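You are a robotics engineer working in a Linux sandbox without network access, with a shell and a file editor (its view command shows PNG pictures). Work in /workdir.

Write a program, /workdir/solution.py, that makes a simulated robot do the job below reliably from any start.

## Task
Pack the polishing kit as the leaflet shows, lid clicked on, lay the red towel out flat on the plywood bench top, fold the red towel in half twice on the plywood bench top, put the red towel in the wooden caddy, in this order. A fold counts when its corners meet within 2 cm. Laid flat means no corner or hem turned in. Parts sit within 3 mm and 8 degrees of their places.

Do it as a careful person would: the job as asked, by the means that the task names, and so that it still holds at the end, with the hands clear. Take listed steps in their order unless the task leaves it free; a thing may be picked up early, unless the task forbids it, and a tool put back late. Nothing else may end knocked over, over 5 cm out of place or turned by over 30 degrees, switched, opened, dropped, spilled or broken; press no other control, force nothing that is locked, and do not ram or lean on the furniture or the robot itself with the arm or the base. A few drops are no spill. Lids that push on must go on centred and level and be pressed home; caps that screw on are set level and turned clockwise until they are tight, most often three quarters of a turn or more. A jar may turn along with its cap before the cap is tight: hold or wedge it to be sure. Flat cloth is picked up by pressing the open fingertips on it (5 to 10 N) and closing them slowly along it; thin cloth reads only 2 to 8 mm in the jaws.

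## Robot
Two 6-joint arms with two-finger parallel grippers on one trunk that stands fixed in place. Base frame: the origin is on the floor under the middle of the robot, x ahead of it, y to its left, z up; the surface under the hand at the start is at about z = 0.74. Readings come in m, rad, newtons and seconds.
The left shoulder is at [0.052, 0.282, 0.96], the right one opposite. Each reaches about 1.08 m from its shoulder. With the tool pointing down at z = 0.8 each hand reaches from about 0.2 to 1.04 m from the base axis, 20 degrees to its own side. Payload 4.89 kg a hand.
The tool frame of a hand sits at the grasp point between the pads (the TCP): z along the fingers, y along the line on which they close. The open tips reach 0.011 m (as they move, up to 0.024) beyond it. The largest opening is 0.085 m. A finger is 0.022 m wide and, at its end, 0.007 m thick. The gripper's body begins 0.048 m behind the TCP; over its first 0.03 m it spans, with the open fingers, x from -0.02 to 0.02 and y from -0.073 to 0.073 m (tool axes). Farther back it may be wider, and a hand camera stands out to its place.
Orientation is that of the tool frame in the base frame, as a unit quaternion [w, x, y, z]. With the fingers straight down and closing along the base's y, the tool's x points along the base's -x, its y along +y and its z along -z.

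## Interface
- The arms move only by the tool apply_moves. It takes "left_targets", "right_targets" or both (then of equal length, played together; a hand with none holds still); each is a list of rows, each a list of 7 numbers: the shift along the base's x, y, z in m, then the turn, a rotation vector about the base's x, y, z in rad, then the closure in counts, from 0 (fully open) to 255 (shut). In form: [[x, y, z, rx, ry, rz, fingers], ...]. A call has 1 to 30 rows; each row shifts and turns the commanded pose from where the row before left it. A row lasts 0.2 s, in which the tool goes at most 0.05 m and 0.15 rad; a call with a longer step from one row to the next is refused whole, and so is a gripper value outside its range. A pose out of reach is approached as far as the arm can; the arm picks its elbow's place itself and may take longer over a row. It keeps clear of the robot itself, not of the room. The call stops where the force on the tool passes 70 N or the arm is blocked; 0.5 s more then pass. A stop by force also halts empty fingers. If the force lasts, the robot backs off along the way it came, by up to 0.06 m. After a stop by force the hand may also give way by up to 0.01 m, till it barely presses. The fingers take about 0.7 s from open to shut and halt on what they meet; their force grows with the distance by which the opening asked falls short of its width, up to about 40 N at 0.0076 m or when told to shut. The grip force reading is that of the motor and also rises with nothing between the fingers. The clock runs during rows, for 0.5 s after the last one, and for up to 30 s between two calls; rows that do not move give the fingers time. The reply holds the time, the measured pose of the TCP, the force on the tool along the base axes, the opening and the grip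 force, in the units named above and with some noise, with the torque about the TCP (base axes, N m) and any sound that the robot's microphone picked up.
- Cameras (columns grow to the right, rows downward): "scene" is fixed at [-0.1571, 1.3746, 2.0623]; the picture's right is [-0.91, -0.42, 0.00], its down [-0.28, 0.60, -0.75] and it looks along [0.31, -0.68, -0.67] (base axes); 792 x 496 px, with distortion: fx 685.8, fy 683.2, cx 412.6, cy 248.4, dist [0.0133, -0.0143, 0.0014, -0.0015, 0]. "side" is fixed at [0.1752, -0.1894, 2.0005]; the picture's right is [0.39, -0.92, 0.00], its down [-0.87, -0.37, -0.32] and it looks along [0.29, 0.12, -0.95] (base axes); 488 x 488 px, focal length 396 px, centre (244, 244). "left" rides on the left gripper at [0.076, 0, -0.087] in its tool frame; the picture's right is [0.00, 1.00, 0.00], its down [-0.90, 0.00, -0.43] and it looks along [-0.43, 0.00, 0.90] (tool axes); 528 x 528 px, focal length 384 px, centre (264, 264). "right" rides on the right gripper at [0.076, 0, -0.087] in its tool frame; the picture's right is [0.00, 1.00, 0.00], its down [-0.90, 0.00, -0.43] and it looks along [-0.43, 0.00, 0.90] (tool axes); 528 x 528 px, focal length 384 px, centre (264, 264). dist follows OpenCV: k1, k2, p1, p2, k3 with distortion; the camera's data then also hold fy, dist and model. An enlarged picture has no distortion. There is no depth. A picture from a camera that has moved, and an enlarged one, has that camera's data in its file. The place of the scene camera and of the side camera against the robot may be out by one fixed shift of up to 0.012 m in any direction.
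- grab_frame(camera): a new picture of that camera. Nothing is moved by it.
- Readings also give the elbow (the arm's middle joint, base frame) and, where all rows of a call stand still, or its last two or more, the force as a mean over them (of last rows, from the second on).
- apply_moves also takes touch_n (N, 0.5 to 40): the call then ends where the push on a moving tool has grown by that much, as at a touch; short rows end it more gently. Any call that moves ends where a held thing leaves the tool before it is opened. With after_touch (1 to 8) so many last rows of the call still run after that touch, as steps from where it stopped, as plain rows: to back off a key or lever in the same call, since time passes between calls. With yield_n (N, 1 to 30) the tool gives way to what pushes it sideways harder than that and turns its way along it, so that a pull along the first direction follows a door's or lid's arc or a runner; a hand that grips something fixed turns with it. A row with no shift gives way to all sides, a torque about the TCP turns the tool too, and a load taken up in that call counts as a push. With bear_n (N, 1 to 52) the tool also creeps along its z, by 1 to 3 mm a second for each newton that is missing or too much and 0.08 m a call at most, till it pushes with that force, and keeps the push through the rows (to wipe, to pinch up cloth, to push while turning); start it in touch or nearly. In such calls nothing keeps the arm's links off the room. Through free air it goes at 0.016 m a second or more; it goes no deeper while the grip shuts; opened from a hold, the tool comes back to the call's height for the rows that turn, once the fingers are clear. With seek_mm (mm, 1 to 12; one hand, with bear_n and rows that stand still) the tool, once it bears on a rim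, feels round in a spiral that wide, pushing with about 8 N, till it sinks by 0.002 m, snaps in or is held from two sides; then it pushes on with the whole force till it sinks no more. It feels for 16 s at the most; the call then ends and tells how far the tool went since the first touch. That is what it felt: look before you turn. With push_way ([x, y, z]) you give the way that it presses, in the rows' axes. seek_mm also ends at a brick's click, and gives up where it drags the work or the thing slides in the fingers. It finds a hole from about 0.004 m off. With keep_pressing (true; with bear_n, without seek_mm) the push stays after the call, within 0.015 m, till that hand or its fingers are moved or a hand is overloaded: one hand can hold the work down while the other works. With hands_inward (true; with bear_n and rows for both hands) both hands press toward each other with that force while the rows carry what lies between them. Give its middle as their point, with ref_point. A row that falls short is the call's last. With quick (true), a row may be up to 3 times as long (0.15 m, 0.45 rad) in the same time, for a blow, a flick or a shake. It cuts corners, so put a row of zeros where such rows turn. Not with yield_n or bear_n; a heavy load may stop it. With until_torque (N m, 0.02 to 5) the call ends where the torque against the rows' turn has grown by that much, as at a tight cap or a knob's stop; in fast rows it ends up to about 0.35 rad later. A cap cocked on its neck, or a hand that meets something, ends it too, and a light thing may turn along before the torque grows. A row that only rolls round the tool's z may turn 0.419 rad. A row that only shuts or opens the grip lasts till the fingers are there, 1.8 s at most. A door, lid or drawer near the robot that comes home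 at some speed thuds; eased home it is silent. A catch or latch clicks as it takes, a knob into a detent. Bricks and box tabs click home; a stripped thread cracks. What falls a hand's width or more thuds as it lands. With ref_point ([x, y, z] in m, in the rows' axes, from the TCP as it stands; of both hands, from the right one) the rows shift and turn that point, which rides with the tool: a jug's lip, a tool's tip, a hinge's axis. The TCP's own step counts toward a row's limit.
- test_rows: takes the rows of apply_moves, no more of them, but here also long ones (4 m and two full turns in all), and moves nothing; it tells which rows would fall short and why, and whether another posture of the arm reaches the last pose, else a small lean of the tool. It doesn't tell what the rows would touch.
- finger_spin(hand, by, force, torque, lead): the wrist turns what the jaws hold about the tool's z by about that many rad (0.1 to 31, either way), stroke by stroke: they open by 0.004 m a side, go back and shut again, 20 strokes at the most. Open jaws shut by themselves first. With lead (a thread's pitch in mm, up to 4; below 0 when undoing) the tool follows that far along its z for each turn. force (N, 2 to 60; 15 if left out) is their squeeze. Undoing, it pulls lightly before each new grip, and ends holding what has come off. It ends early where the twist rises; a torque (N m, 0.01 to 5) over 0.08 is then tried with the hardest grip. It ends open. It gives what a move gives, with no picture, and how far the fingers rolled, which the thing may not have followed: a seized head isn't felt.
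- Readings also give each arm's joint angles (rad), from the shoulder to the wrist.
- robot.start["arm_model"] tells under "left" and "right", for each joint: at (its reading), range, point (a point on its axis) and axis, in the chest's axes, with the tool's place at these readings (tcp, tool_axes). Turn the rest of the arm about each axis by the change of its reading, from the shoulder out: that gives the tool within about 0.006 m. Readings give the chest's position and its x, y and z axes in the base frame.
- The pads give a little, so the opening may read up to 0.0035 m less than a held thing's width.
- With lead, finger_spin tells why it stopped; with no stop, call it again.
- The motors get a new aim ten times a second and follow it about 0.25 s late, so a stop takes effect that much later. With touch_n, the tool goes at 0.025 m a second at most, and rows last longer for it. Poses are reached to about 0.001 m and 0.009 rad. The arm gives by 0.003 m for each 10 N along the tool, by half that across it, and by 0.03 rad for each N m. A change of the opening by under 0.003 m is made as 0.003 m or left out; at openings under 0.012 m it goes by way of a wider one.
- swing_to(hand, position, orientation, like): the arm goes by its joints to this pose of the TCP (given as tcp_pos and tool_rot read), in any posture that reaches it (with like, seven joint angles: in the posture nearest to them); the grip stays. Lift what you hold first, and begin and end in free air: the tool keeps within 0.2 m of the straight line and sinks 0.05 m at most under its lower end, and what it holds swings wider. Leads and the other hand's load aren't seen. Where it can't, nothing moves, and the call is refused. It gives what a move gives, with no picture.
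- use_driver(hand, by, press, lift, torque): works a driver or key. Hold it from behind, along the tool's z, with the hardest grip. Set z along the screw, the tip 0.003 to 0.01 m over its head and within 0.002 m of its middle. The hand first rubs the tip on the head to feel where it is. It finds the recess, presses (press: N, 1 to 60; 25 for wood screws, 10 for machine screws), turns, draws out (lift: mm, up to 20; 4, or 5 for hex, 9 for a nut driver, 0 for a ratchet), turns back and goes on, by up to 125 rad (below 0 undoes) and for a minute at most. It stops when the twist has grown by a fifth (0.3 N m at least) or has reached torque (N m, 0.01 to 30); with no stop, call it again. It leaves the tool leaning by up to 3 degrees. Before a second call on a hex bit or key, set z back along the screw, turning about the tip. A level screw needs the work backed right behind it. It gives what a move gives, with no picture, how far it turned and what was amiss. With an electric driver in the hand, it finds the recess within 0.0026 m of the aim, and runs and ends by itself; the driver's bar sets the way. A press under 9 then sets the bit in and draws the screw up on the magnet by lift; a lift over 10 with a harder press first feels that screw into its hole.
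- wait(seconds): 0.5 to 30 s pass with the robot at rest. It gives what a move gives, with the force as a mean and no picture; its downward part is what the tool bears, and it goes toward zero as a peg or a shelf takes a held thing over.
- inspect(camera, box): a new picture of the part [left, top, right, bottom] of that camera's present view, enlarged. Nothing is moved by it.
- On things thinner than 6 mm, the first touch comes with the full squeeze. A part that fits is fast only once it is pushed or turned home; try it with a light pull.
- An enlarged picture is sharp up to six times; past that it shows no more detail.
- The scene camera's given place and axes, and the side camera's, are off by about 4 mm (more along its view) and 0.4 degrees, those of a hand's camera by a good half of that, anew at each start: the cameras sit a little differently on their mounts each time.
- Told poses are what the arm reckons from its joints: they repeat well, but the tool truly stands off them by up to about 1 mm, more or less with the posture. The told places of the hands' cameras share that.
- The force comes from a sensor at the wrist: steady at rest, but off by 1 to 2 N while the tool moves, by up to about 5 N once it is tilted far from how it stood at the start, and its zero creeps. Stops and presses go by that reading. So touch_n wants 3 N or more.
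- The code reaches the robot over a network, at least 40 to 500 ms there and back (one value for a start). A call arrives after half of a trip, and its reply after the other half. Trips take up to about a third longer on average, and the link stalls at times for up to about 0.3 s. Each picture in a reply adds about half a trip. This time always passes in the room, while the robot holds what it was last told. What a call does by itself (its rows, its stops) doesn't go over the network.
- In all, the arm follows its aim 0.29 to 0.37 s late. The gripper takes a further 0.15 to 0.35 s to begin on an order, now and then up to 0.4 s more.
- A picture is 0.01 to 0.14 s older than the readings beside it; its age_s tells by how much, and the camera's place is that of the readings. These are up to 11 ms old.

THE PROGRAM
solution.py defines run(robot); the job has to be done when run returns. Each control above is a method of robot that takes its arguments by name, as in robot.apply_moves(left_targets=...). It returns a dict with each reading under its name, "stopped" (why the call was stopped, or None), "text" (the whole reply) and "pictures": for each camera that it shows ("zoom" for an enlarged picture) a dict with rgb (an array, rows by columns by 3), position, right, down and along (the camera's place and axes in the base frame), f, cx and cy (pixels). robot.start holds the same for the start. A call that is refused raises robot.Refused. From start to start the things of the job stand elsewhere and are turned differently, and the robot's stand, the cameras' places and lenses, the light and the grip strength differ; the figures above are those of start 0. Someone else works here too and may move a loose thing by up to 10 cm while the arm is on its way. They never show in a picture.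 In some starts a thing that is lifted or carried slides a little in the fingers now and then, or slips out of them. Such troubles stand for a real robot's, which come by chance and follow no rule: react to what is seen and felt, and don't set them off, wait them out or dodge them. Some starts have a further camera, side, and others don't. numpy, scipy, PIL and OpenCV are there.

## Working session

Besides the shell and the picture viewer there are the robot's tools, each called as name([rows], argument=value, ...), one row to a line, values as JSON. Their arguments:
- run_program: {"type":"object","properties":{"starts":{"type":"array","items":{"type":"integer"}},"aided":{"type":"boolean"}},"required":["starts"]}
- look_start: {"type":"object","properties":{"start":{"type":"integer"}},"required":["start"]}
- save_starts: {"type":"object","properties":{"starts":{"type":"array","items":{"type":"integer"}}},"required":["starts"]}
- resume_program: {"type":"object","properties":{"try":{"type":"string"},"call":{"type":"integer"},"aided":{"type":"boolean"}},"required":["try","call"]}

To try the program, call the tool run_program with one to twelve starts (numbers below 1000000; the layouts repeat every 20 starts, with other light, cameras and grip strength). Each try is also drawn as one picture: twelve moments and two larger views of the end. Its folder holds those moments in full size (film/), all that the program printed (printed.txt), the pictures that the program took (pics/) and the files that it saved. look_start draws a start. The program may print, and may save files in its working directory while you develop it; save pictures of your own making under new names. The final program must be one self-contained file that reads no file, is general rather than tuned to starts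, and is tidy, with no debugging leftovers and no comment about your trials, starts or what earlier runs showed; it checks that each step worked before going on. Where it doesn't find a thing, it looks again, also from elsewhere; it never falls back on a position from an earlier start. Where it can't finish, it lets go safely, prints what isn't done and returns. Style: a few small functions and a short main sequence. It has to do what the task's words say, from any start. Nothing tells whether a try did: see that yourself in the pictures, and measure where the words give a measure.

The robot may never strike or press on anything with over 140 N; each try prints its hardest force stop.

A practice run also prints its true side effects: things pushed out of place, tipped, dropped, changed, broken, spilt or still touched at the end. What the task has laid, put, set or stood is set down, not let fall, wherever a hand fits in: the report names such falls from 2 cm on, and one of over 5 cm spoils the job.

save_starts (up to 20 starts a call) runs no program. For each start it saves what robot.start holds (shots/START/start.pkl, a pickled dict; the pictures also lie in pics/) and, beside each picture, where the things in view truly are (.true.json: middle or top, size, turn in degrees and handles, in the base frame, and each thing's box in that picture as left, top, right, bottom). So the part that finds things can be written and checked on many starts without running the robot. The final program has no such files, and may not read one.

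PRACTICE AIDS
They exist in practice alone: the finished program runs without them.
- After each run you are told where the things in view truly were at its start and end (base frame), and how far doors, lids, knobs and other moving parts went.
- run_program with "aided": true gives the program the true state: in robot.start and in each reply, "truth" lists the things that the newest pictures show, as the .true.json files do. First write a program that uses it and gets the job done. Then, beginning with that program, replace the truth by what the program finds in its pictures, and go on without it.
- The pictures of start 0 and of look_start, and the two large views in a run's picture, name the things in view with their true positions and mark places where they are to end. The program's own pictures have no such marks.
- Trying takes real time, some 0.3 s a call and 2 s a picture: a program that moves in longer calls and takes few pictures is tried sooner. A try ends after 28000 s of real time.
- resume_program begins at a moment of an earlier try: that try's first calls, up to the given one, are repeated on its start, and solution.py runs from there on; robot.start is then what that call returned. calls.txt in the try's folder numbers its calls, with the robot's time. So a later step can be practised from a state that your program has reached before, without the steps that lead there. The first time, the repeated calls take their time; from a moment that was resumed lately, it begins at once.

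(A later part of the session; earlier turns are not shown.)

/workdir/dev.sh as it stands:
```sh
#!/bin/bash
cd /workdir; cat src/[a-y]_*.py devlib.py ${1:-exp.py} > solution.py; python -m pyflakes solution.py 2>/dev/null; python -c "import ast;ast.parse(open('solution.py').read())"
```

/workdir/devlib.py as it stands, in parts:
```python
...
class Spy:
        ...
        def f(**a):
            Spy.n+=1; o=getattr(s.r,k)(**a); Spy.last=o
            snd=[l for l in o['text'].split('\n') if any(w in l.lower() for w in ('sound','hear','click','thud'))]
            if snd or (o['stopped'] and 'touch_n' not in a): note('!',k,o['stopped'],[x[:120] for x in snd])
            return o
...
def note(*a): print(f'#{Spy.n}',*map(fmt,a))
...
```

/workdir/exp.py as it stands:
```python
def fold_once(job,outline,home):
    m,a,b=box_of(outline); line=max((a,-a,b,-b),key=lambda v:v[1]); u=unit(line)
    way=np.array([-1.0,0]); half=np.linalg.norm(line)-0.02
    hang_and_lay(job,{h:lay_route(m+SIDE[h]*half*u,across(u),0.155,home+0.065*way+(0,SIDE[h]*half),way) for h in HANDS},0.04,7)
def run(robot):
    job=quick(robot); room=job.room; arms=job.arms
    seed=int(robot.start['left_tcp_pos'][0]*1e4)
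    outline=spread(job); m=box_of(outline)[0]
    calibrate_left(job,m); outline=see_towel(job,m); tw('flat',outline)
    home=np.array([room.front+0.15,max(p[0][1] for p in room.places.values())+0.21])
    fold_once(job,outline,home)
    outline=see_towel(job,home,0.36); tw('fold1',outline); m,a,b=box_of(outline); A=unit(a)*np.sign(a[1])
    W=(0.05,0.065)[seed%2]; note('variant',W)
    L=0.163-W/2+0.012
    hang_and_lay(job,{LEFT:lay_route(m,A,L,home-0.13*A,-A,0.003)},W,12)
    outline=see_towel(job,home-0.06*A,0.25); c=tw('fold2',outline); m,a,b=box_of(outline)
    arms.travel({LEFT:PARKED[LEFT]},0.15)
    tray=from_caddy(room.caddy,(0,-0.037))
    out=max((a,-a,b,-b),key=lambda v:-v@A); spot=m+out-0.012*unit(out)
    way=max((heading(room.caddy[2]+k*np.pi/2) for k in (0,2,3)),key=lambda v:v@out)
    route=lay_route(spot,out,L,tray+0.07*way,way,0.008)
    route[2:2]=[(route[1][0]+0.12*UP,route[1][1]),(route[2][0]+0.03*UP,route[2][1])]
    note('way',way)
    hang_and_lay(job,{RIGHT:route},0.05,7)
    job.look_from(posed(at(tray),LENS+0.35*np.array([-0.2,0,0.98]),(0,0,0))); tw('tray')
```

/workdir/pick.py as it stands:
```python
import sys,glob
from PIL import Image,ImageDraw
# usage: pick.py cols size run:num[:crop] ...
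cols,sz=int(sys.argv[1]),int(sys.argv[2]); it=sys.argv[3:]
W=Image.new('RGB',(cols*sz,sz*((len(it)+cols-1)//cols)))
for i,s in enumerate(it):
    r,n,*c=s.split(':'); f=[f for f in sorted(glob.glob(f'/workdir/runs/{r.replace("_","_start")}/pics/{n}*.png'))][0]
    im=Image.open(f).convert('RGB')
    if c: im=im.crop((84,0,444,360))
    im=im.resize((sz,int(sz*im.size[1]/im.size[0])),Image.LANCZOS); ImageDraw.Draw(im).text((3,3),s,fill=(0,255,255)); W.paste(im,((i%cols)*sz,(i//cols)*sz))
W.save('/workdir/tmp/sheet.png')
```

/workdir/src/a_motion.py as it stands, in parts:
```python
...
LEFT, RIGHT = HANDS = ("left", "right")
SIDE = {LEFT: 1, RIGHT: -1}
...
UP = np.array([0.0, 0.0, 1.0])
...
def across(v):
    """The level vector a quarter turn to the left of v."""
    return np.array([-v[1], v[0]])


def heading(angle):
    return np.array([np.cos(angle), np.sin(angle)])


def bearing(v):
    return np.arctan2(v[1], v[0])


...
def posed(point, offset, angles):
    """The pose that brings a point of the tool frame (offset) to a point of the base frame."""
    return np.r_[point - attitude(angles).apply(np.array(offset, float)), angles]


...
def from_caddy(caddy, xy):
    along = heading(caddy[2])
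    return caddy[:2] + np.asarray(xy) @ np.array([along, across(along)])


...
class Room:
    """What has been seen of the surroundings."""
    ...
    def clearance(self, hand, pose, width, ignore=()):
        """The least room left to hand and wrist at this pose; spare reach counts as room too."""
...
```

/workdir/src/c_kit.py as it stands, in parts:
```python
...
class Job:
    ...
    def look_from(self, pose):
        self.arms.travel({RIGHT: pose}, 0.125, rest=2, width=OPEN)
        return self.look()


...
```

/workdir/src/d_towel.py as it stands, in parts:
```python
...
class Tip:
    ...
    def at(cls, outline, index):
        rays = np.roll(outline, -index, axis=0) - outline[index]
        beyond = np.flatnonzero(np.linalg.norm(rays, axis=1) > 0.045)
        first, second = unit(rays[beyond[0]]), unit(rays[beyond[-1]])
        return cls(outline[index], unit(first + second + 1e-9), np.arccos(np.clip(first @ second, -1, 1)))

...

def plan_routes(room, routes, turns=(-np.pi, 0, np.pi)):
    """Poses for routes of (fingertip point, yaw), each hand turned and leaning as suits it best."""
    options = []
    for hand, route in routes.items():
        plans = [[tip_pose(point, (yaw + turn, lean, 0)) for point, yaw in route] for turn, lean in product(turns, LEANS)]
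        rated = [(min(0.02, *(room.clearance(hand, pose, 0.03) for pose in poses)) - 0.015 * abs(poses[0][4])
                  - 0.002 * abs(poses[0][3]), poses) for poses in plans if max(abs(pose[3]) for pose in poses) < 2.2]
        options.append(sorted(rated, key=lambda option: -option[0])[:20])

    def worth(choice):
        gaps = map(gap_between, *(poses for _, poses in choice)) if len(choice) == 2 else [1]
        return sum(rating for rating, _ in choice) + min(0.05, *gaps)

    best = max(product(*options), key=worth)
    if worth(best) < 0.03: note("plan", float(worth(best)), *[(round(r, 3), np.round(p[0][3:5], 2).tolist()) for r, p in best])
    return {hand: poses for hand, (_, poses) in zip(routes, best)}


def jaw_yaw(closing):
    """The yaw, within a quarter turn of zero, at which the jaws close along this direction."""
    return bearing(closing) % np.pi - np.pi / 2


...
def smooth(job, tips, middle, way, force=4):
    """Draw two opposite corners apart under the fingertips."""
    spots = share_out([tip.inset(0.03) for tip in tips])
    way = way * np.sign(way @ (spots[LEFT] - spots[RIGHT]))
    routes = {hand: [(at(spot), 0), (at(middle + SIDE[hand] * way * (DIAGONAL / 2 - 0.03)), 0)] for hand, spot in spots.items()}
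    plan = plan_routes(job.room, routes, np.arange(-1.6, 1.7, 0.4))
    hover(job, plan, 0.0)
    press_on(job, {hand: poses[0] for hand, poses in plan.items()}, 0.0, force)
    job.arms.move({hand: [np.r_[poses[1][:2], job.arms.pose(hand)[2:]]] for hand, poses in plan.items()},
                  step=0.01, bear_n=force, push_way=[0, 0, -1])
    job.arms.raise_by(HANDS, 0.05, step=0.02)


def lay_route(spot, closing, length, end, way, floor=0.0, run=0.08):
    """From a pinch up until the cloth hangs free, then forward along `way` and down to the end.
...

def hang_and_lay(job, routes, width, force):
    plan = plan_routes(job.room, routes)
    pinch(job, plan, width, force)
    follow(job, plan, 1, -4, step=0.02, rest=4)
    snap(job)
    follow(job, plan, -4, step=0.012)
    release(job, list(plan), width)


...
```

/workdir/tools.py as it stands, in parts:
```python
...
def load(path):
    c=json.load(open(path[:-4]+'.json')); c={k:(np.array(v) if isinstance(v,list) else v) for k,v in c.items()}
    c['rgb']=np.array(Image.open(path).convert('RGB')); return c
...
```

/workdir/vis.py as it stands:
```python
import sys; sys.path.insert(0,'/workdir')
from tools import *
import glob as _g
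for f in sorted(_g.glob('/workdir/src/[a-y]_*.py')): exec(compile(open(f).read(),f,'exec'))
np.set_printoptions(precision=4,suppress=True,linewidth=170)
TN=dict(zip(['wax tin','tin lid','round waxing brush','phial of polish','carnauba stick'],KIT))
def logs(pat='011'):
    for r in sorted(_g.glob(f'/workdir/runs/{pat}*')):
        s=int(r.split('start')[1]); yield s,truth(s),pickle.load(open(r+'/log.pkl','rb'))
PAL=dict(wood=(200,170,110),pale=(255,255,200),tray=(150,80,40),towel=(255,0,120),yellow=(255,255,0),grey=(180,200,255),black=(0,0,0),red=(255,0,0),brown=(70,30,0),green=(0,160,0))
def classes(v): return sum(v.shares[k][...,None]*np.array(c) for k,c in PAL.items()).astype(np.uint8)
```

```bash
cd /workdir && cat > tmp/fake.py <<'EOF'
from vis import *
import json,pickle
def thing(truth,name,key='centre'):
    truth=truth['things'] if isinstance(truth,dict) else truth
    return next((t for t in truth if t['name']==name and key in t),None)
def room_of(n):
    tr=json.load(open(f'/workdir/shots/{n}/pics/000_scene.true.json')); T=lambda n,k='centre':thing(tr,n,k)
    room=Room(); b=T('plywood bench top','top'); room.front=b['top'][0]-0.34; room.wall=b['top'][1]-0.595; room.leaflet=room.front+0.45
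    c=T('wooden caddy'); room.caddy=np.array([*c['centre'][:2],np.radians(c['yaw'])])
    return room,T
EOF
cat > tmp/chk.py <<'EOF'
from fake import *
import vis
def W(room,routes):
    plan=plan_routes(room,routes); return [(round(min(room.clearance(h,p,0.03) for p in ps),3),round(ps[0][4],1)) for h,ps in plan.items()]
vis.note=lambda *a:None
for n in range(20):
    room,T=room_of(n); c=np.array(T('red towel')['own_corners'])[:,:2]; m=(c[1]+c[3])/2; d=bearing(c[3]-c[1]); u=heading(d+np.pi/4)
    py=max(T(k)['centre'][1] for k in TN if T(k))
    home=np.array([room.front+0.15,py+0.21]); way=np.array([-1.0,0]); half=.143
    r1=W(room,{h:lay_route(m+SIDE[h]*half*u,across(u),0.155,home+0.065*way+(0,SIDE[h]*half),way) for h in HANDS})
    A=np.array([0,1.]); r2=W(room,{LEFT:lay_route(home,A,0.15,home-0.13*A,-A,0.003)})
    tray=from_caddy(room.caddy,(0,-0.037)); out=-A; spot=home-0.13*A
    way=max((heading(room.caddy[2]+k*np.pi/2) for k in (0,2,3)),key=lambda v:v@out)
    route=lay_route(spot,out,.15,tray+0.07*way,way,0.008)
    print(n,round(room.front,2),round(room.wall,2),room.caddy.round(2),home.round(2),r1,r2,W(room,{RIGHT:route}),way.round(1))
EOF
./py tmp/chk.py
```

```text
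0 0.35 -0.58 [ 0.6  -0.32 -1.68] [0.5 0.2] [(np.float64(0.065), np.float64(-0.0)), (np.float64(0.065), np.float64(-0.0))] [(np.float64(0.065), np.float64(-0.0))] [(np.float64(0.009), np.float64(-0.1))] [-0.1 -1. ]
1 0.45 -0.63 [ 0.75 -0.36 -0.03] [0.6  0.17] [(np.float64(0.065), np.float64(-0.0)), (np.float64(0.063), np.float64(-0.0))] [(np.float64(0.065), np.float64(-0.0))] [(np.float64(-0.007), np.float64(-0.3))] [-0. -1.]
2 0.45 -0.58 [ 0.62 -0.34  0.1 ] [0.6  0.25] [(np.float64(0.065), np.float64(-0.0)), (np.float64(0.032), np.float64(0.1))] [(np.float64(0.065), np.float64(-0.0))] [(np.float64(-0.038), np.float64(-0.0))] [ 0.1 -1. ]
3 0.5 -0.58 [ 0.71 -0.33  0.21] [0.65 0.3 ] [(np.float64(0.065), np.float64(-0.0)), (np.float64(0.03), np.float64(0.5))] [(np.float64(0.065), np.float64(-0.0))] [(np.float64(-0.027), np.float64(0.4))] [ 0.2 -1. ]
4 0.5 -0.58 [ 0.72 -0.37 -0.33] [0.65 0.24] [(np.float64(0.065), np.float64(-0.0)), (np.float64(0.031), np.float64(-0.3))] [(np.float64(0.065), np.float64(-0.0))] [(np.float64(-0.024), np.float64(-0.6))] [-0.3 -0.9]
5 0.55 -0.73 [ 0.76 -0.48  1.54] [0.7  0.11] [(np.float64(0.065), np.float64(-0.0)), (np.float64(0.028), np.float64(-0.2))] [(np.float64(0.065), np.float64(-0.0))] [(np.float64(0.01), np.float64(-0.0))] [-0. -1.]
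6 0.55 -0.68 [ 0.75 -0.42  1.54] [0.7  0.11] [(np.float64(0.065), np.float64(-0.0)), (np.float64(0.028), np.float64(0.2))] [(np.float64(0.065), np.float64(-0.0))] [(np.float64(0.01), np.float64(-0.0))] [-0. -1.]
7 0.5 -0.58 [ 0.69 -0.27 -1.59] [0.65 0.2 ] [(np.float64(0.065), np.float64(-0.0)), (np.float64(0.02), np.float64(0.1))] [(np.float64(0.065), np.float64(-0.0))] [(np.float64(0.01), np.float64(-0.0))] [-0. -1.]
8 0.5 -0.58 [ 0.72 -0.29  1.82] [0.65 0.22] [(np.float64(0.065), np.float64(-0.0)), (np.float64(0.026), np.float64(-0.2))] [(np.float64(0.065), np.float64(-0.0))] [(np.float64(0.01), np.float64(-0.0))] [ 0.2 -1. ]
9 0.55 -0.68 [ 0.82 -0.5   0.14] [0.7  0.12] [(np.float64(0.065), np.float64(-0.0)), (np.float64(0.026), np.float64(-0.2))] [(np.float64(0.065), np.float64(-0.0))] [(np.float64(-0.086), np.float64(-0.0))] [ 0.1 -1. ]
10 0.35 -0.58 [ 0.63 -0.36  0.14] [0.5 0.3] [(np.float64(0.065), np.float64(-0.0)), (np.float64(0.057), np.float64(-0.0))] [(np.float64(0.065), np.float64(-0.0))] [(np.float64(-0.055), np.float64(-0.0))] [ 0.1 -1. ]
11 0.45 -0.58 [ 0.68 -0.36 -0.54] [0.6  0.19] [(np.float64(0.065), np.float64(-0.0)), (np.float64(0.052), np.float64(-0.0))] [(np.float64(0.065), np.float64(-0.0))] [(np.float64(0.01), np.float64(-0.6))] [-0.5 -0.9]
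12 0.5 -0.63 [ 0.76 -0.42 -0.19] [0.65 0.17] [(np.float64(0.065), np.float64(-0.0)), (np.float64(0.032), np.float64(0.1))] [(np.float64(0.065), np.float64(-0.0))] [(np.float64(-0.034), np.float64(-0.6))] [-0.2 -1. ]
13 0.5 -0.63 [ 0.68 -0.31 -1.57] [0.65 0.12] [(np.float64(0.065), np.float64(-0.0)), (np.float64(0.042), np.float64(-0.0))] [(np.float64(0.065), np.float64(-0.0))] [(np.float64(0.01), np.float64(-0.0))] [ 0. -1.]
14 0.35 -0.58 [ 0.57 -0.34 -2.02] [0.5  0.32] [(np.float64(0.065), np.float64(-0.0)), (np.float64(0.044), np.float64(-0.0))] [(np.float64(0.065), np.float64(-0.0))] [(np.float64(0.01), np.float64(-0.0))] [-0.4 -0.9]
15 0.5 -0.63 [ 0.72 -0.36 -1.8 ] [0.65 0.18] [(np.float64(0.065), np.float64(-0.0)), (np.float64(0.03), np.float64(0.1))] [(np.float64(0.065), np.float64(-0.0))] [(np.float64(0.01), np.float64(-0.0))] [-0.2 -1. ]
16 0.35 -0.58 [ 0.58 -0.33 -2.13] [0.5  0.29] [(np.float64(0.065), np.float64(-0.0)), (np.float64(0.065), np.float64(-0.0))] [(np.float64(0.065), np.float64(-0.0))] [(np.float64(0.01), np.float64(-0.0))] [-0.5 -0.8]
17 0.45 -0.58 [ 0.68 -0.38  0.31] [0.6 0.2] [(np.float64(0.065), np.float64(-0.0)), (np.float64(0.042), np.float64(-0.0))] [(np.float64(0.065), np.float64(-0.0))] [(np.float64(-0.042), np.float64(0.6))] [ 0.3 -1. ]
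18 0.55 -0.68 [ 0.8  -0.44  0.05] [0.7  0.21] [(np.float64(0.065), np.float64(-0.0)), (np.float64(0.025), np.float64(-0.5))] [(np.float64(0.065), np.float64(-0.0))] [(np.float64(-0.035), np.float64(-0.0))] [ 0.1 -1. ]
19 0.45 -0.58 [ 0.67 -0.38  0.4 ] [0.6  0.22] [(np.float64(0.065), np.float64(-0.0)), (np.float64(0.032), np.float64(-0.0))] [(np.float64(0.065), np.float64(-0.0))] [(np.float64(-0.028), np.float64(0.6))] [ 0.4 -0.9]
```

```bash
cd /workdir && python - <<'EOF'
s=open('src/d_towel.py').read()
s=s.replace('''def plan_routes(room, routes, turns=(-np.pi, 0, np.pi)):
    """Poses for routes of (fingertip point, yaw), each hand turned and leaning as suits it best."""''','''def rate_routes(room, routes, turns=(-np.pi, 0, np.pi)):
    """Poses for routes of (fingertip point, yaw), each hand turned and leaning as suits it best; and their worth."""''')
s=s.replace('''        options.append(sorted(rated, key=lambda option: -option[0])[:20])''','''        options.append(sorted(rated, key=lambda option: -option[0])[:20] or [(-1, plans[0])])''')
a=s.index("    if worth(best) < 0.03"); b=s.index("def jaw_yaw")
s=s[:a]+'''    return {hand: poses for hand, (_, poses) in zip(routes, best)}, worth(best) - 0.05


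def plan_routes(room, *choices, **options):
    """The best plan for any of these sets of routes."""
    plan, worth = max((rate_routes(room, routes, **options) for routes in choices), key=lambda rated: rated[1])
    if worth < -0.005: note("plan", float(worth))
    return plan


'''+s[b:]
s=s.replace("plan_routes(job.room, routes, np.arange(-1.6, 1.7, 0.4))","plan_routes(job.room, routes, turns=np.arange(-1.6, 1.7, 0.4))")
s=s.replace('''def hang_and_lay(job, routes, width, force):
    plan = plan_routes(job.room, routes)''','''def hang_and_lay(job, choices, width, force):
    plan = plan_routes(job.room, *choices)''')
open('src/d_towel.py','w').write(s)
s=open('exp.py').read()
s=s.replace("hang_and_lay(job,{h:","hang_and_lay(job,[{h:").replace("for h in HANDS},0.04,7)","for h in HANDS}],0.04,7)").replace("{LEFT:lay_route(m,A,L,home-0.13*A,-A,0.003)}","[{LEFT:lay_route(m,A,L,home-0.15*A,-A,0.003)}]")
a=s.index("    way=max((heading"); b=s.index("    job.look_from(posed(at(tray)")
s=s[:a]+'''    choices=[]
    for k in (0,2):
        way=heading(room.caddy[2]+k*np.pi/2); route=lay_route(spot,out,L,tray+0.07*way,way,0.008)
        route[2:2]=[(route[1][0]+0.12*UP,route[1][1]),(route[2][0]+0.03*UP,route[2][1])]; choices.append({RIGHT:route})
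    hang_and_lay(job,choices,0.05,7)
'''+s[b:]
open('exp.py','w').write(s)
s=open('tmp/chk.py').read()
s=s.replace("def W(room,routes):\n    plan=plan_routes(room,routes); return [(round(min(room.clearance(h,p,0.03) for p in ps),3),round(ps[0][4],1))","def W(room,*routes):\n    plan=plan_routes(room,*routes); return [(float(round(min(room.clearance(h,p,0.03) for p in ps),3)),float(round(ps[0][4],1)))").replace("vis.note=lambda *a:None","vis.note=lambda *a:0")
a=s.index("    way=max((heading")
s=s[:a]+'''    ch=[{RIGHT:lay_route(spot-.02*A,out,.15,tray+0.07*w,w,0.008)} for w in (heading(room.caddy[2]),-heading(room.caddy[2]))]
    print(n,W(room,*ch),[W(room,c) for c in ch])
'''
open('tmp/chk.py','w').write(s)
EOF
./dev.sh; ./py tmp/chk.py
```

```text
0 [(0.009, -0.1)] [[(0.009, -0.1)], [(-0.02, -0.6)]]
1 [(0.01, -0.0)] [[(0.01, -0.0)], [(0.01, -0.0)]]
2 [(0.01, -0.0)] [[(0.01, -0.0)], [(0.01, -0.0)]]
3 [(0.01, -0.1)] [[(0.01, -0.1)], [(0.01, -0.1)]]
4 [(0.01, 0.3)] [[(0.01, 0.3)], [(0.01, 0.4)]]
5 [(0.01, -0.0)] [[(-0.036, -0.5)], [(0.01, -0.0)]]
6 [(0.01, -0.0)] [[(-0.038, -0.5)], [(0.01, -0.0)]]
7 [(0.01, -0.0)] [[(0.01, -0.0)], [(-0.015, -0.1)]]
8 [(0.01, -0.0)] [[(-0.01, 0.5)], [(0.01, -0.0)]]
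9 [(0.01, -0.3)] [[(0.01, -0.3)], [(0.008, -0.6)]]
10 [(0.01, -0.1)] [[(0.01, -0.1)], [(0.01, -0.1)]]
11 [(0.01, 0.3)] [[(0.01, 0.3)], [(0.01, 0.5)]]
12 [(0.01, 0.2)] [[(0.01, 0.2)], [(0.01, 0.3)]]
13 [(0.01, -0.0)] [[(0.01, -0.0)], [(0.005, -0.4)]]
14 [(0.01, -0.0)] [[(0.01, -0.0)], [(0.009, -0.4)]]
15 [(0.01, -0.0)] [[(0.01, -0.0)], [(0.006, -0.6)]]
16 [(0.01, -0.0)] [[(0.01, -0.0)], [(0.01, -0.3)]]
17 [(0.01, -0.3)] [[(0.01, -0.3)], [(0.01, -0.3)]]
18 [(0.01, -0.0)] [[(0.01, -0.0)], [(0.009, -0.5)]]
19 [(0.01, -0.3)] [[(0.01, -0.4)], [(0.01, -0.3)]]
```

run_program(starts=[1,7,8,11,17,19,13,12], aided=true)

```text
start 1: the program ran to its end; ended at 233 s after 75 calls; force stops 0; side effects: none; picture: runs/027_start1/film.png
truly, at the start (base frame, m): wooden caddy middle [0.749, -0.358, 0.755], turned -2.0 degrees; wax tin middle [0.777, -0.127, 0.755], turned -88.0 degrees; round waxing brush middle [0.739, -0.043, 0.776], turned 24.0 degrees; phial of polish middle [0.561, -0.261, 0.776], turned -47.0 degrees; carnauba stick middle [0.521, -0.15, 0.765], turned 50.0 degrees; tin lid middle [0.668, -0.132, 0.745], turned -139.0 degrees; red towel middle [0.634, 0.195, 0.744], its own corners [[0.594, 0.167, 0.742], [0.493, 0.013, 0.741], [0.634, 0.237, 0.742], [0.787, 0.369, 0.741]], 68% lying open; plywood bench top top [0.79, -0.035, 0.74], turned -90.0 degrees; wooden caddy top [0.748, -0.395, 0.745], turned -2.0 degrees
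truly, at the end (base frame, m): wooden caddy middle [0.749, -0.358, 0.755], turned -2.0 degrees; wax tin middle [0.777, -0.127, 0.755], turned -88.0 degrees; round waxing brush middle [0.739, -0.043, 0.776], turned 24.0 degrees; phial of polish middle [0.561, -0.261, 0.776], turned -47.0 degrees; carnauba stick middle [0.521, -0.15, 0.765], turned 50.0 degrees; tin lid middle [0.668, -0.132, 0.745], turned -139.0 degrees; red towel middle [0.736, -0.398, 0.749], its own corners [[0.805, -0.491, 0.75], [0.811, -0.473, 0.747], [0.808, -0.476, 0.746], [0.808, -0.482, 0.757]], 27% lying open; plywood bench top top [0.79, -0.035, 0.74], turned -90.0 degrees; wooden caddy top [0.748, -0.395, 0.745], turned -2.0 degrees; leaflet middle [1.002, -0.187, 0.873], turned -87.0 degrees
#12 pinch 0.008 ('l', 0.0024, 0.0015) ('r', 0.0032, 0.0014)
#40 TW flat open 1.000 top 8 01,12,23,30,02,13: 327 324 327 324 458 464 box 327 x 324 fill 0.956 area 0.957
      hang [[-14, 309, 27], [-7, -19, 27], [13, -18, 27], [12, 307, 29]]
#51 TW fold1 open 0.520 top 13 01,12,23,30,02,13: 330 3 328 4 329 329 box 328 x 163 fill 0.967 area 0.490
#51 variant 0.065
#55 pinch 0 ('l', 0.0049, 0.0018)
      hang [[281, 540, 29], [270, 514, 27], [278, 498, 32], [257, 566, 26]]
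#62 TW fold2 open 0.280 top 19 01,12,23,30,02,13: 17 14 19 5 20 13 box 176 x 171 fill 0.920 area 0.263
       [[0, 0, 2], [-17, -4, 2], [-11, -17, 1], [-5, 2, 7]]
#67 pinch 0 ('r', 0.0073, 0.0042)
      hang [[24, -60, 24], [-4, -61, 26], [-9, -67, 29], [34, -48, 30]]
#75 TW tray open 0.270 top 23 01,12,23,30,02,13: 18 4 6 9 15 9 
       [[0, 0, 10], [6, 18, 7], [3, 15, 6], [3, 9, 17]]

start 7: the program ran to its end; ended at 190 s after 74 calls; force stops 0; side effects: none; picture: runs/027_start7/film.png
truly, at the start (base frame, m): wooden caddy middle [0.691, -0.268, 0.755], turned -91.0 degrees; wax tin middle [0.771, -0.011, 0.755], turned 172.0 degrees; round waxing brush middle [0.864, -0.079, 0.776], turned -67.0 degrees; phial of polish middle [0.599, -0.038, 0.776], turned 176.0 degrees; carnauba stick middle [0.666, -0.061, 0.765], turned 42.0 degrees; tin lid middle [0.766, -0.098, 0.745], turned 88.0 degrees; red towel middle [0.695, 0.205, 0.744], its own corners [[0.652, 0.18, 0.742], [0.539, 0.035, 0.741], [0.698, 0.247, 0.742], [0.861, 0.366, 0.741]], 68% lying open; plywood bench top top [0.84, 0.015, 0.74], turned -90.0 degrees; wooden caddy top [0.655, -0.268, 0.745], turned -91.0 degrees
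truly, at the end (base frame, m): wooden caddy middle [0.691, -0.268, 0.755], turned -91.0 degrees; wax tin middle [0.771, -0.011, 0.755], turned 172.0 degrees; round waxing brush middle [0.864, -0.079, 0.776], turned -67.0 degrees; phial of polish middle [0.599, -0.038, 0.776], turned 176.0 degrees; carnauba stick middle [0.646, -0.099, 0.751], turned -173.0 degrees; tin lid middle [0.766, -0.098, 0.745], turned 88.0 degrees; red towel middle [0.652, -0.224, 0.757], its own corners [[0.676, -0.077, 0.741], [0.555, -0.106, 0.741], [0.743, -0.21, 0.746], [0.721, -0.188, 0.746]], 35% lying open; plywood bench top top [0.84, 0.015, 0.74], turned -90.0 degrees; wooden caddy top [0.655, -0.268, 0.745], turned -91.0 degrees
#12 pinch 0.008 ('r', 0.0024, 0.0015)
#40 TW flat open 1.000 top 4 01,12,23,30,02,13: 327 326 329 329 462 464 box 324 x 324 fill 0.970 area 0.960
      hang [[-10, 310, 26], [-9, -18, 25], [17, -19, 26], [4, 308, 27]]
#51 TW fold1 open 0.510 top 14 01,12,23,30,02,13: 329 3 328 2 329 329 box 328 x 163 fill 0.964 area 0.488
#51 variant 0.050
#55 pinch 0 ('l', 0.0036, 0.0034)
      hang [[291, 556, 2], [312, 563, 27], [326, 555, 37], [283, 591, 20]]
#62 TW fold2 open 0.280 top 28 01,12,23,30,02,13: 33 30 36 29 64 9 box 190 x 163 fill 0.903 area 0.266
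       [[0, 0, 1], [15, -30, 1], [28, -58, 1], [20, -22, 2]]
#67 pinch 0 ('r', 0.0027, 0.0029)
      hang [[43, 108, 1], [-38, 148, 2], [56, 1, 34], [59, 13, 33]]
#74 TW tray open 0.350 top 40 01,12,23,30,02,13: 124 214 31 119 148 185 
       [[0, 0, 1], [-121, -29, 1], [67, -133, 6], [45, -111, 6]]

start 8: the program ran to its end; ended at 255 s after 90 calls; force stops 0; side effects: none; picture: runs/027_start8/film.png
truly, at the start (base frame, m): wooden caddy middle [0.721, -0.292, 0.755], turned 104.0 degrees; wax tin middle [0.878, -0.03, 0.755], turned -172.0 degrees; round waxing brush middle [0.534, -0.042, 0.776], turned -161.0 degrees; phial of polish middle [0.717, 0.006, 0.776], turned 72.0 degrees; carnauba stick middle [0.634, -0.023, 0.765], turned -69.0 degrees; tin lid middle [0.731, -0.092, 0.745], turned 98.0 degrees; red towel middle [0.719, 0.257, 0.744], its own corners [[0.676, 0.234, 0.742], [0.555, 0.095, 0.741], [0.725, 0.299, 0.742], [0.893, 0.409, 0.741]], 67% lying open; plywood bench top top [0.84, 0.015, 0.74], turned -90.0 degrees; wooden caddy top [0.757, -0.283, 0.745], turned 104.0 degrees
truly, at the end (base frame, m): wooden caddy middle [0.721, -0.292, 0.755], turned 104.0 degrees; wax tin middle [0.878, -0.03, 0.755], turned -172.0 degrees; round waxing brush middle [0.534, -0.042, 0.776], turned -161.0 degrees; phial of polish middle [0.717, 0.006, 0.776], turned 72.0 degrees; carnauba stick middle [0.641, -0.061, 0.751], turned 28.0 degrees; tin lid middle [0.731, -0.092, 0.745], turned 98.0 degrees; red towel middle [0.732, -0.262, 0.757], its own corners [[0.624, -0.164, 0.749], [0.645, -0.175, 0.741], [0.788, -0.211, 0.746], [0.787, -0.198, 0.748]], 31% lying open; plywood bench top top [0.84, 0.015, 0.74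], turned -90.0 degrees; wooden caddy top [0.757, -0.283, 0.745], turned 104.0 degrees; leaflet middle [1.041, -0.075, 0.873], turned -95.0 degrees
#56 TW flat open 0.980 top 8 01,12,23,30,02,13: 327 326 326 328 463 461 box 325 x 322 fill 0.959 area 0.947
      hang [[-17, 309, 27], [-11, -17, 26], [15, -19, 27], [7, 308, 26]]
#67 TW fold1 open 0.510 top 14 01,12,23,30,02,13: 330 3 330 5 331 329 box 327 x 164 fill 0.963 area 0.488
#67 variant 0.050
#71 pinch 0 ('l', 0.0105, 0.0016)
      hang [[325, 665, 1], [247, 440, 1], [320, 544, 22], [291, 604, 23]]
#78 TW fold2 open 0.320 top 41 01,12,23,30,02,13: 217 119 18 151 135 123 box 269 x 176 fill 0.677 area 0.302
       [[0, 0, 1], [34, -215, 1], [84, -106, 3], [102, -112, 15]]
#83 pinch 0 ('r', 0.0084, 0.0026)
      hang [[-125, 78, 1], [-87, 111, 1], [52, 10, 26], [17, 41, 38]]
#90 TW tray open 0.310 top 37 01,12,23,30,02,13: 23 147 13 166 170 143 
       [[0, 0, 9], [21, -11, 1], [164, -47, 6], [163, -34, 8]]

start 11: the program ran to its end; ended at 191 s after 68 calls; force stops 0; side effects: none; picture: runs/027_start11/film.png
truly, at the start (base frame, m): wooden caddy middle [0.684, -0.364, 0.755], turned -31.0 degrees; wax tin middle [0.761, -0.022, 0.755], turned -90.0 degrees; round waxing brush middle [0.59, -0.049, 0.776], turned 129.0 degrees; phial of polish middle [0.5, -0.086, 0.776], turned -31.0 degrees; carnauba stick middle [0.521, -0.033, 0.765], turned -73.0 degrees; tin lid middle [0.789, -0.106, 0.745], turned 138.0 degrees; red towel middle [0.668, 0.24, 0.744], its own corners [[0.622, 0.222, 0.742], [0.485, 0.099, 0.741], [0.678, 0.28, 0.742], [0.858, 0.37, 0.741]], 68% lying open; plywood bench top top [0.79, 0.015, 0.74], turned -90.0 degrees; wooden caddy top [0.665, -0.395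, 0.745], turned -31.0 degrees
truly, at the end (base frame, m): wooden caddy middle [0.684, -0.364, 0.755], turned -31.0 degrees; wax tin middle [0.761, -0.022, 0.755], turned -90.0 degrees; round waxing brush middle [0.59, -0.049, 0.776], turned 129.0 degrees; phial of polish middle [0.5, -0.086, 0.776], turned -31.0 degrees; carnauba stick middle [0.521, -0.033, 0.765], turned -73.0 degrees; tin lid middle [0.789, -0.106, 0.745], turned 138.0 degrees; red towel middle [0.64, -0.373, 0.762], its own corners [[0.507, -0.322, 0.744], [0.51, -0.35, 0.748], [0.647, -0.291, 0.746], [0.643, -0.297, 0.765]], 25% lying open; plywood bench top top [0.79, 0.015, 0.74], turned -90.0 degrees; wooden caddy top [0.665, -0.395, 0.745], turned -31.0 degrees; leaflet middle [1.024, -0.179, 0.873], turned -89.0 degrees
#12 pinch 0.008 ('l', 0.0021, 0.0011)
#33 TW flat open 0.970 top 12 01,12,23,30,02,13: 326 325 323 324 461 456 box 326 x 326 fill 0.944 area 0.946
      hang [[-15, 309, 28], [-4, -18, 24], [13, -21, 26], [1, 306, 29]]
#44 TW fold1 open 0.500 top 15 01,12,23,30,02,13: 330 5 328 6 331 328 box 332 x 166 fill 0.961 area 0.501
#44 variant 0.065
#48 pinch 0 ('l', 0.004, 0.0006)
      hang [[280, 551, 42], [246, 529, 22], [262, 514, 27], [285, 552, 52]]
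#55 TW fold2 open 0.240 top 40 01,12,23,30,02,13: 21 12 25 7 18 27 box 171 x 167 fill 0.904 area 0.245
       [[0, 0, 1], [-19, -9, 2], [-9, -16, 1], [4, 6, 2]]
#60 pinch 0 ('r', 0.004, 0.0041)
      hang [[-57, 51, 1], [-55, 1, 1], [53, 1, 29], [-12, 55, 29]]
#68 TW tray open 0.250 top 45 01,12,23,30,02,13: 28 149 7 138 143 143 
       [[0, 0, 4], [3, -28, 8], [140, 31, 6], [136, 25, 25]]

start 17: the program ran to its end; ended at 197 s after 70 calls; force stops 0; side effects: none; picture: runs/027_start17/film.png
truly, at the start (base frame, m): wooden caddy middle [0.683, -0.376, 0.755], turned 18.0 degrees; wax tin middle [0.778, -0.05, 0.755], turned -3.0 degrees; round waxing brush middle [0.584, -0.071, 0.776], turned -38.0 degrees; phial of polish middle [0.485, -0.05, 0.776], turned -170.0 degrees; carnauba stick middle [0.6, -0.148, 0.765], turned -24.0 degrees; tin lid middle [0.693, -0.005, 0.745], turned 99.0 degrees; red towel middle [0.629, 0.244, 0.744], its own corners [[0.595, 0.209, 0.742], [0.524, 0.039, 0.741], [0.621, 0.285, 0.742], [0.746, 0.443, 0.741]], 68% lying open; plywood bench top top [0.79, 0.015, 0.74], turned -90.0 degrees; wooden caddy top [0.694, -0.412, 0.745], turned 18.0 degrees
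truly, at the end (base frame, m): wooden caddy middle [0.683, -0.376, 0.755], turned 18.0 degrees; wax tin middle [0.778, -0.05, 0.755], turned -3.0 degrees; round waxing brush middle [0.584, -0.071, 0.776], turned -38.0 degrees; phial of polish middle [0.485, -0.05, 0.776], turned -170.0 degrees; carnauba stick middle [0.6, -0.148, 0.765], turned -24.0 degrees; tin lid middle [0.693, -0.005, 0.745], turned 99.0 degrees; red towel middle [0.59, 0.09, 0.744], its own corners [[0.622, 0.199, 0.741], [0.66, 0.177, 0.741], [0.664, 0.173, 0.741], [0.632, 0.189, 0.745]], 28% lying open; plywood bench top top [0.79, 0.015, 0.74], turned -90.0 degrees; wooden caddy top [0.694, -0.412, 0.745], turned 18.0 degrees
#35 TW flat open 0.990 top 6 01,12,23,30,02,13: 326 326 328 326 460 463 box 327 x 326 fill 0.951 area 0.955
      hang [[-15, 308, 28], [-8, -19, 25], [13, -21, 26], [6, 305, 27]]
#46 TW fold1 open 0.510 top 14 01,12,23,30,02,13: 329 3 328 7 330 327 box 330 x 164 fill 0.964 area 0.493
#46 variant 0.065
#50 pinch 0 ('l', 0.0032, 0.0018)
      hang [[232, 570, 8], [262, 566, 24], [264, 557, 23], [236, 584, 19]]
#57 TW fold2 open 0.280 top 28 01,12,23,30,02,13: 43 5 36 13 49 30 box 187 x 183 fill 0.844 area 0.273
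       [[0, 0, 1], [36, -25, 1], [40, -29, 1], [9, -10, 4]]
#62 pinch 0 ('r', 0.006, 0.0035)
#63 ! apply_moves stopped in row 4 (right hand): the held thing left the tool; the commanded pose is now the measured one []
#63 miss 0.460 stopped in row 4 (right hand): the held thing left the tool; the commanded pose is now the measured one
      hang [[13, 173, 1], [51, 151, 1], [55, 147, 1], [23, 163, 5]]
#70 TW tray open 0.280 top 27 01,12,23,30,02,13: 43 5 35 14 49 30 
       [[0, 0, 1], [38, -22, 1], [42, -26, 1], [10, -10, 5]]

start 19: the program ran to its end; ended at 210 s after 75 calls; force stops 0; side effects: none; picture: runs/027_start19/film.png
truly, at the start (base frame, m): wooden caddy middle [0.667, -0.376, 0.755], turned 23.0 degrees; wax tin middle [0.714, 0.014, 0.755], turned -94.0 degrees; round waxing brush middle [0.522, -0.03, 0.776], turned -92.0 degrees; phial of polish middle [0.481, -0.14, 0.776], turned 170.0 degrees; carnauba stick middle [0.776, -0.118, 0.765], turned -22.0 degrees; tin lid middle [0.812, -0.054, 0.745], turned 85.0 degrees; red towel middle [0.653, 0.263, 0.744], its own corners [[0.607, 0.245, 0.742], [0.471, 0.121, 0.741], [0.663, 0.303, 0.742], [0.843, 0.394, 0.741]], 68% lying open; plywood bench top top [0.79, 0.015, 0.74], turned -90.0 degrees; wooden caddy top [0.681, -0.41, 0.745], turned 23.0 degrees; leaflet middle [1.001, -0.209, 0.873], turned -96.0 degrees
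truly, at the end (base frame, m): wooden caddy middle [0.667, -0.376, 0.755], turned 23.0 degrees; wax tin middle [0.714, 0.014, 0.755], turned -94.0 degrees; round waxing brush middle [0.522, -0.03, 0.776], turned -92.0 degrees; phial of polish middle [0.481, -0.14, 0.776], turned 170.0 degrees; carnauba stick middle [0.776, -0.118, 0.765], turned -22.0 degrees; tin lid middle [0.812, -0.054, 0.745], turned 85.0 degrees; red towel middle [0.675, -0.408, 0.75], its own corners [[0.797, -0.431, 0.746], [0.77, -0.45, 0.748], [0.766, -0.45, 0.746], [0.779, -0.435, 0.75]], 27% lying open; plywood bench top top [0.79, 0.015, 0.74], turned -90.0 degrees; wooden caddy top [0.681, -0.41, 0.745], turned 23.0 degrees; leaflet middle [1.001, -0.209, 0.873], turned -96.0 degrees
#8 ! apply_moves stopped in row 2 (right hand): the held thing left the tool; the commanded pose is now the measured one []
#12 pinch 0.008 ('r', 0.0024, 0.0013)
#40 TW flat open 1.000 top 4 01,12,23,30,02,13: 326 327 329 328 461 466 box 324 x 322 fill 0.964 area 0.950
      hang [[-15, 303, 27], [-11, -22, 27], [15, -24, 27], [16, 302, 27]]
#51 TW fold1 open 0.520 top 14 01,12,23,30,02,13: 328 6 330 7 329 329 box 327 x 161 fill 0.974 area 0.486
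#51 variant 0.050
#55 pinch 0 ('l', 0.0065, 0.0016)
      hang [[240, 611, 1], [256, 606, 30], [251, 551, 38], [234, 619, 14]]
#62 TW fold2 open 0.280 top 33 01,12,23,30,02,13: 32 36 56 16 68 26 box 188 x 162 fill 0.906 area 0.261
       [[0, 0, 1], [6, -32, 2], [-1, -68, 1], [-11, -12, 3]]
#67 pinch 0 ('r', 0.0041, 0.0025)
      hang [[19, -56, 7], [7, -65, 36], [-9, -51, 37], [32, -53, 28]]
#75 TW tray open 0.270 top 34 01,12,23,30,02,13: 33 4 19 18 36 17 
       [[0, 0, 6], [-27, -19, 8], [-31, -19, 6], [-18, -4, 10]]

start 13: the program ran to its end; ended at 231 s after 88 calls; force stops 0; side effects: none; picture: runs/027_start13/film.png
truly, at the start (base frame, m): wooden caddy middle [0.678, -0.313, 0.755], turned -90.0 degrees; wax tin middle [0.824, -0.116, 0.755], turned -46.0 degrees; round waxing brush middle [0.561, -0.14, 0.776], turned -112.0 degrees; phial of polish middle [0.627, -0.086, 0.776], turned 107.0 degrees; carnauba stick middle [0.667, -0.155, 0.765], turned 68.0 degrees; tin lid middle [0.721, -0.086, 0.745], turned 87.0 degrees; red towel middle [0.69, 0.194, 0.744], its own corners [[0.659, 0.155, 0.742], [0.603, -0.02, 0.741], [0.678, 0.234, 0.742], [0.789, 0.402, 0.741]], 68% lying open; plywood bench top top [0.84, -0.035, 0.74], turned -90.0 degrees; wooden caddy top [0.641, -0.313, 0.745], turned -90.0 degrees
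truly, at the end (base frame, m): wooden caddy middle [0.678, -0.313, 0.755], turned -90.0 degrees; wax tin middle [0.824, -0.116, 0.755], turned -46.0 degrees; round waxing brush middle [0.561, -0.14, 0.776], turned -112.0 degrees; phial of polish middle [0.621, -0.091, 0.776], turned 104.0 degrees; carnauba stick middle [0.663, -0.175, 0.765], turned 64.0 degrees; tin lid middle [0.721, -0.086, 0.745], turned 87.0 degrees; red towel middle [0.641, -0.321, 0.751], its own corners [[0.708, -0.224, 0.746], [0.715, -0.254, 0.748], [0.728, -0.265, 0.746], [0.736, -0.252, 0.746]], 28% lying open; plywood bench top top [0.84, -0.035, 0.74], turned -90.0 degrees; wooden caddy top [0.641, -0.313, 0.745], turned -90.0 degrees; leaflet middle [0.997, -0.235, 0.873], turned -97.0 degrees
#12 pinch 0.008 ('r', 0.0021, 0.0028)
#54 TW flat open 1.000 top 10 01,12,23,30,02,13: 328 324 325 324 462 458 box 328 x 324 fill 0.956 area 0.960
      hang [[-15, 309, 26], [-6, -17, 26], [17, -20, 24], [9, 307, 27]]
#65 TW fold1 open 0.510 top 14 01,12,23,30,02,13: 329 5 329 4 331 328 box 330 x 164 fill 0.965 area 0.492
#65 variant 0.065
#69 pinch 0 ('l', 0.006, 0.0016)
      hang [[314, 483, 23], [331, 473, 39], [335, 461, 39], [311, 485, 26]]
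#76 TW fold2 open 0.260 top 34 01,12,23,30,02,13: 22 10 36 3 33 26 box 182 x 169 fill 0.867 area 0.251
       [[0, 0, 1], [11, -20, 3], [18, -28, 1], [-3, 2, 3]]
#77 plan -0.005
#81 pinch 0 ('r', 0.0081, 0.0043)
      hang [[36, 37, 3], [36, -15, 24], [34, -40, 31], [62, 13, 25]]
#88 TW tray open 0.280 top 32 01,12,23,30,02,13: 30 17 15 39 45 21 
       [[0, 0, 6], [7, -30, 8], [20, -41, 6], [28, -28, 6]]

start 12: the program ran to its end; ended at 218 s after 70 calls; force stops 0; side effects: none; picture: runs/027_start12/film.png
truly, at the start (base frame, m): wooden caddy middle [0.763, -0.422, 0.755], turned -11.0 degrees; wax tin middle [0.854, -0.156, 0.755], turned 84.0 degrees; round waxing brush middle [0.613, -0.146, 0.776], turned -63.0 degrees; phial of polish middle [0.722, -0.199, 0.776], turned -74.0 degrees; carnauba stick middle [0.787, -0.037, 0.765], turned 78.0 degrees; tin lid middle [0.703, -0.064, 0.745], turned -180.0 degrees; red towel middle [0.733, 0.164, 0.744], its own corners [[0.695, 0.133, 0.742], [0.604, -0.027, 0.741], [0.73, 0.206, 0.742], [0.874, 0.348, 0.741]], 68% lying open; plywood bench top top [0.84, -0.035, 0.74], turned -90.0 degrees; wooden caddy top [0.756, -0.458, 0.745], turned -11.0 degrees
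truly, at the end (base frame, m): wooden caddy middle [0.763, -0.422, 0.755], turned -11.0 degrees; wax tin middle [0.854, -0.156, 0.755], turned 84.0 degrees; round waxing brush middle [0.613, -0.146, 0.776], turned -63.0 degrees; phial of polish middle [0.722, -0.199, 0.776], turned -74.0 degrees; carnauba stick middle [0.787, -0.037, 0.765], turned 78.0 degrees; tin lid middle [0.703, -0.064, 0.745], turned -180.0 degrees; red towel middle [0.753, -0.461, 0.752], its own corners [[0.675, -0.39, 0.747], [0.675, -0.397, 0.746], [0.69, -0.38, 0.746], [0.672, -0.394, 0.75]], 24% lying open; plywood bench top top [0.84, -0.035, 0.74], turned -90.0 degrees; wooden caddy top [0.756, -0.458, 0.745], turned -11.0 degrees; leaflet middle [1.06, -0.202, 0.873], turned -86.0 degrees
#35 TW flat open 0.990 top 4 01,12,23,30,02,13: 325 326 327 325 456 466 box 329 x 324 fill 0.953 area 0.958
      hang [[-13, 310, 27], [-14, -17, 26], [16, -18, 27], [8, 310, 28]]
#46 TW fold1 open 0.510 top 15 01,12,23,30,02,13: 329 7 330 5 327 332 box 331 x 166 fill 0.954 area 0.493
#46 variant 0.050
#50 pinch 0 ('l', 0.0052, 0.0016)
      hang [[309, 547, 24], [303, 531, 22], [326, 530, 37], [304, 559, 25]]
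#57 TW fold2 open 0.260 top 36 01,12,23,30,02,13: 17 41 35 5 30 18 box 179 x 172 fill 0.888 area 0.258
       [[0, 0, 1], [-17, 1, 1], [13, -28, 1], [1, 5, 2]]
#62 pinch 0 ('r', 0.0076, 0.004)
      hang [[18, 33, 12], [17, 28, 12], [32, 39, 19], [10, 29, 15]]
#70 TW tray open 0.240 top 39 01,12,23,30,02,13: 7 22 22 5 18 4 
       [[0, 0, 7], [0, -7, 6], [15, 10, 6], [-3, -4, 10]]
```

```bash
cd /workdir
python - <<'EOF'
import glob,subprocess
it=[]
for s in (1,7,19,13):
    fs=sorted(f.split('/')[-1] for f in glob.glob(f'/workdir/runs/027_start{s}/pics/*.png'))
    z=[f for f in fs if 'zoom' in f]; l=[f for f in fs if 'left' in f][-1]; r=[f for f in fs if 'right' in f][-1]
    it+=[f'027_{s}:{l[:3]}:c',f'027_{s}:{z[-1][:3]}',f'027_{s}:{r[:3]}:c']
subprocess.run(['python','pick.py','6','260',*it])
EOF
```

```text
(no output)
```

View /workdir/tmp/sheet.png

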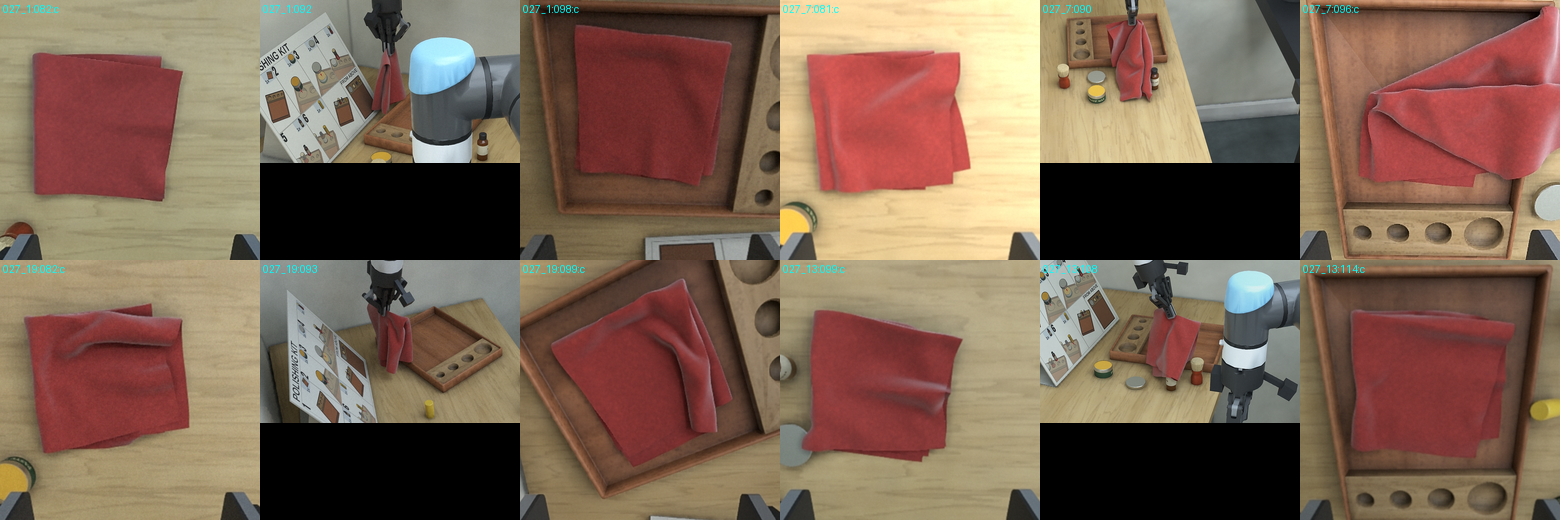

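```bash
cd /workdir && python - <<'EOF'
import glob,subprocess
it=[]
for s in (1,17,11):
    fs=sorted(f.split('/')[-1] for f in glob.glob(f'/workdir/runs/026_start{s}/pics/*.png'))
    z=[f for f in fs if 'zoom' in f]; l=[f for f in fs if 'left' in f][-1]; r=[f for f in fs if 'right' in f][-1]
    it+=[f'026_{s}:{l[:3]}:c',f'026_{s}:{z[-2][:3]}',f'026_{s}:{z[-1][:3]}',f'026_{s}:{r[:3]}:c']
subprocess.run(['python','pick.py','4','330',*it])
EOF
```

```text
(no output)
```

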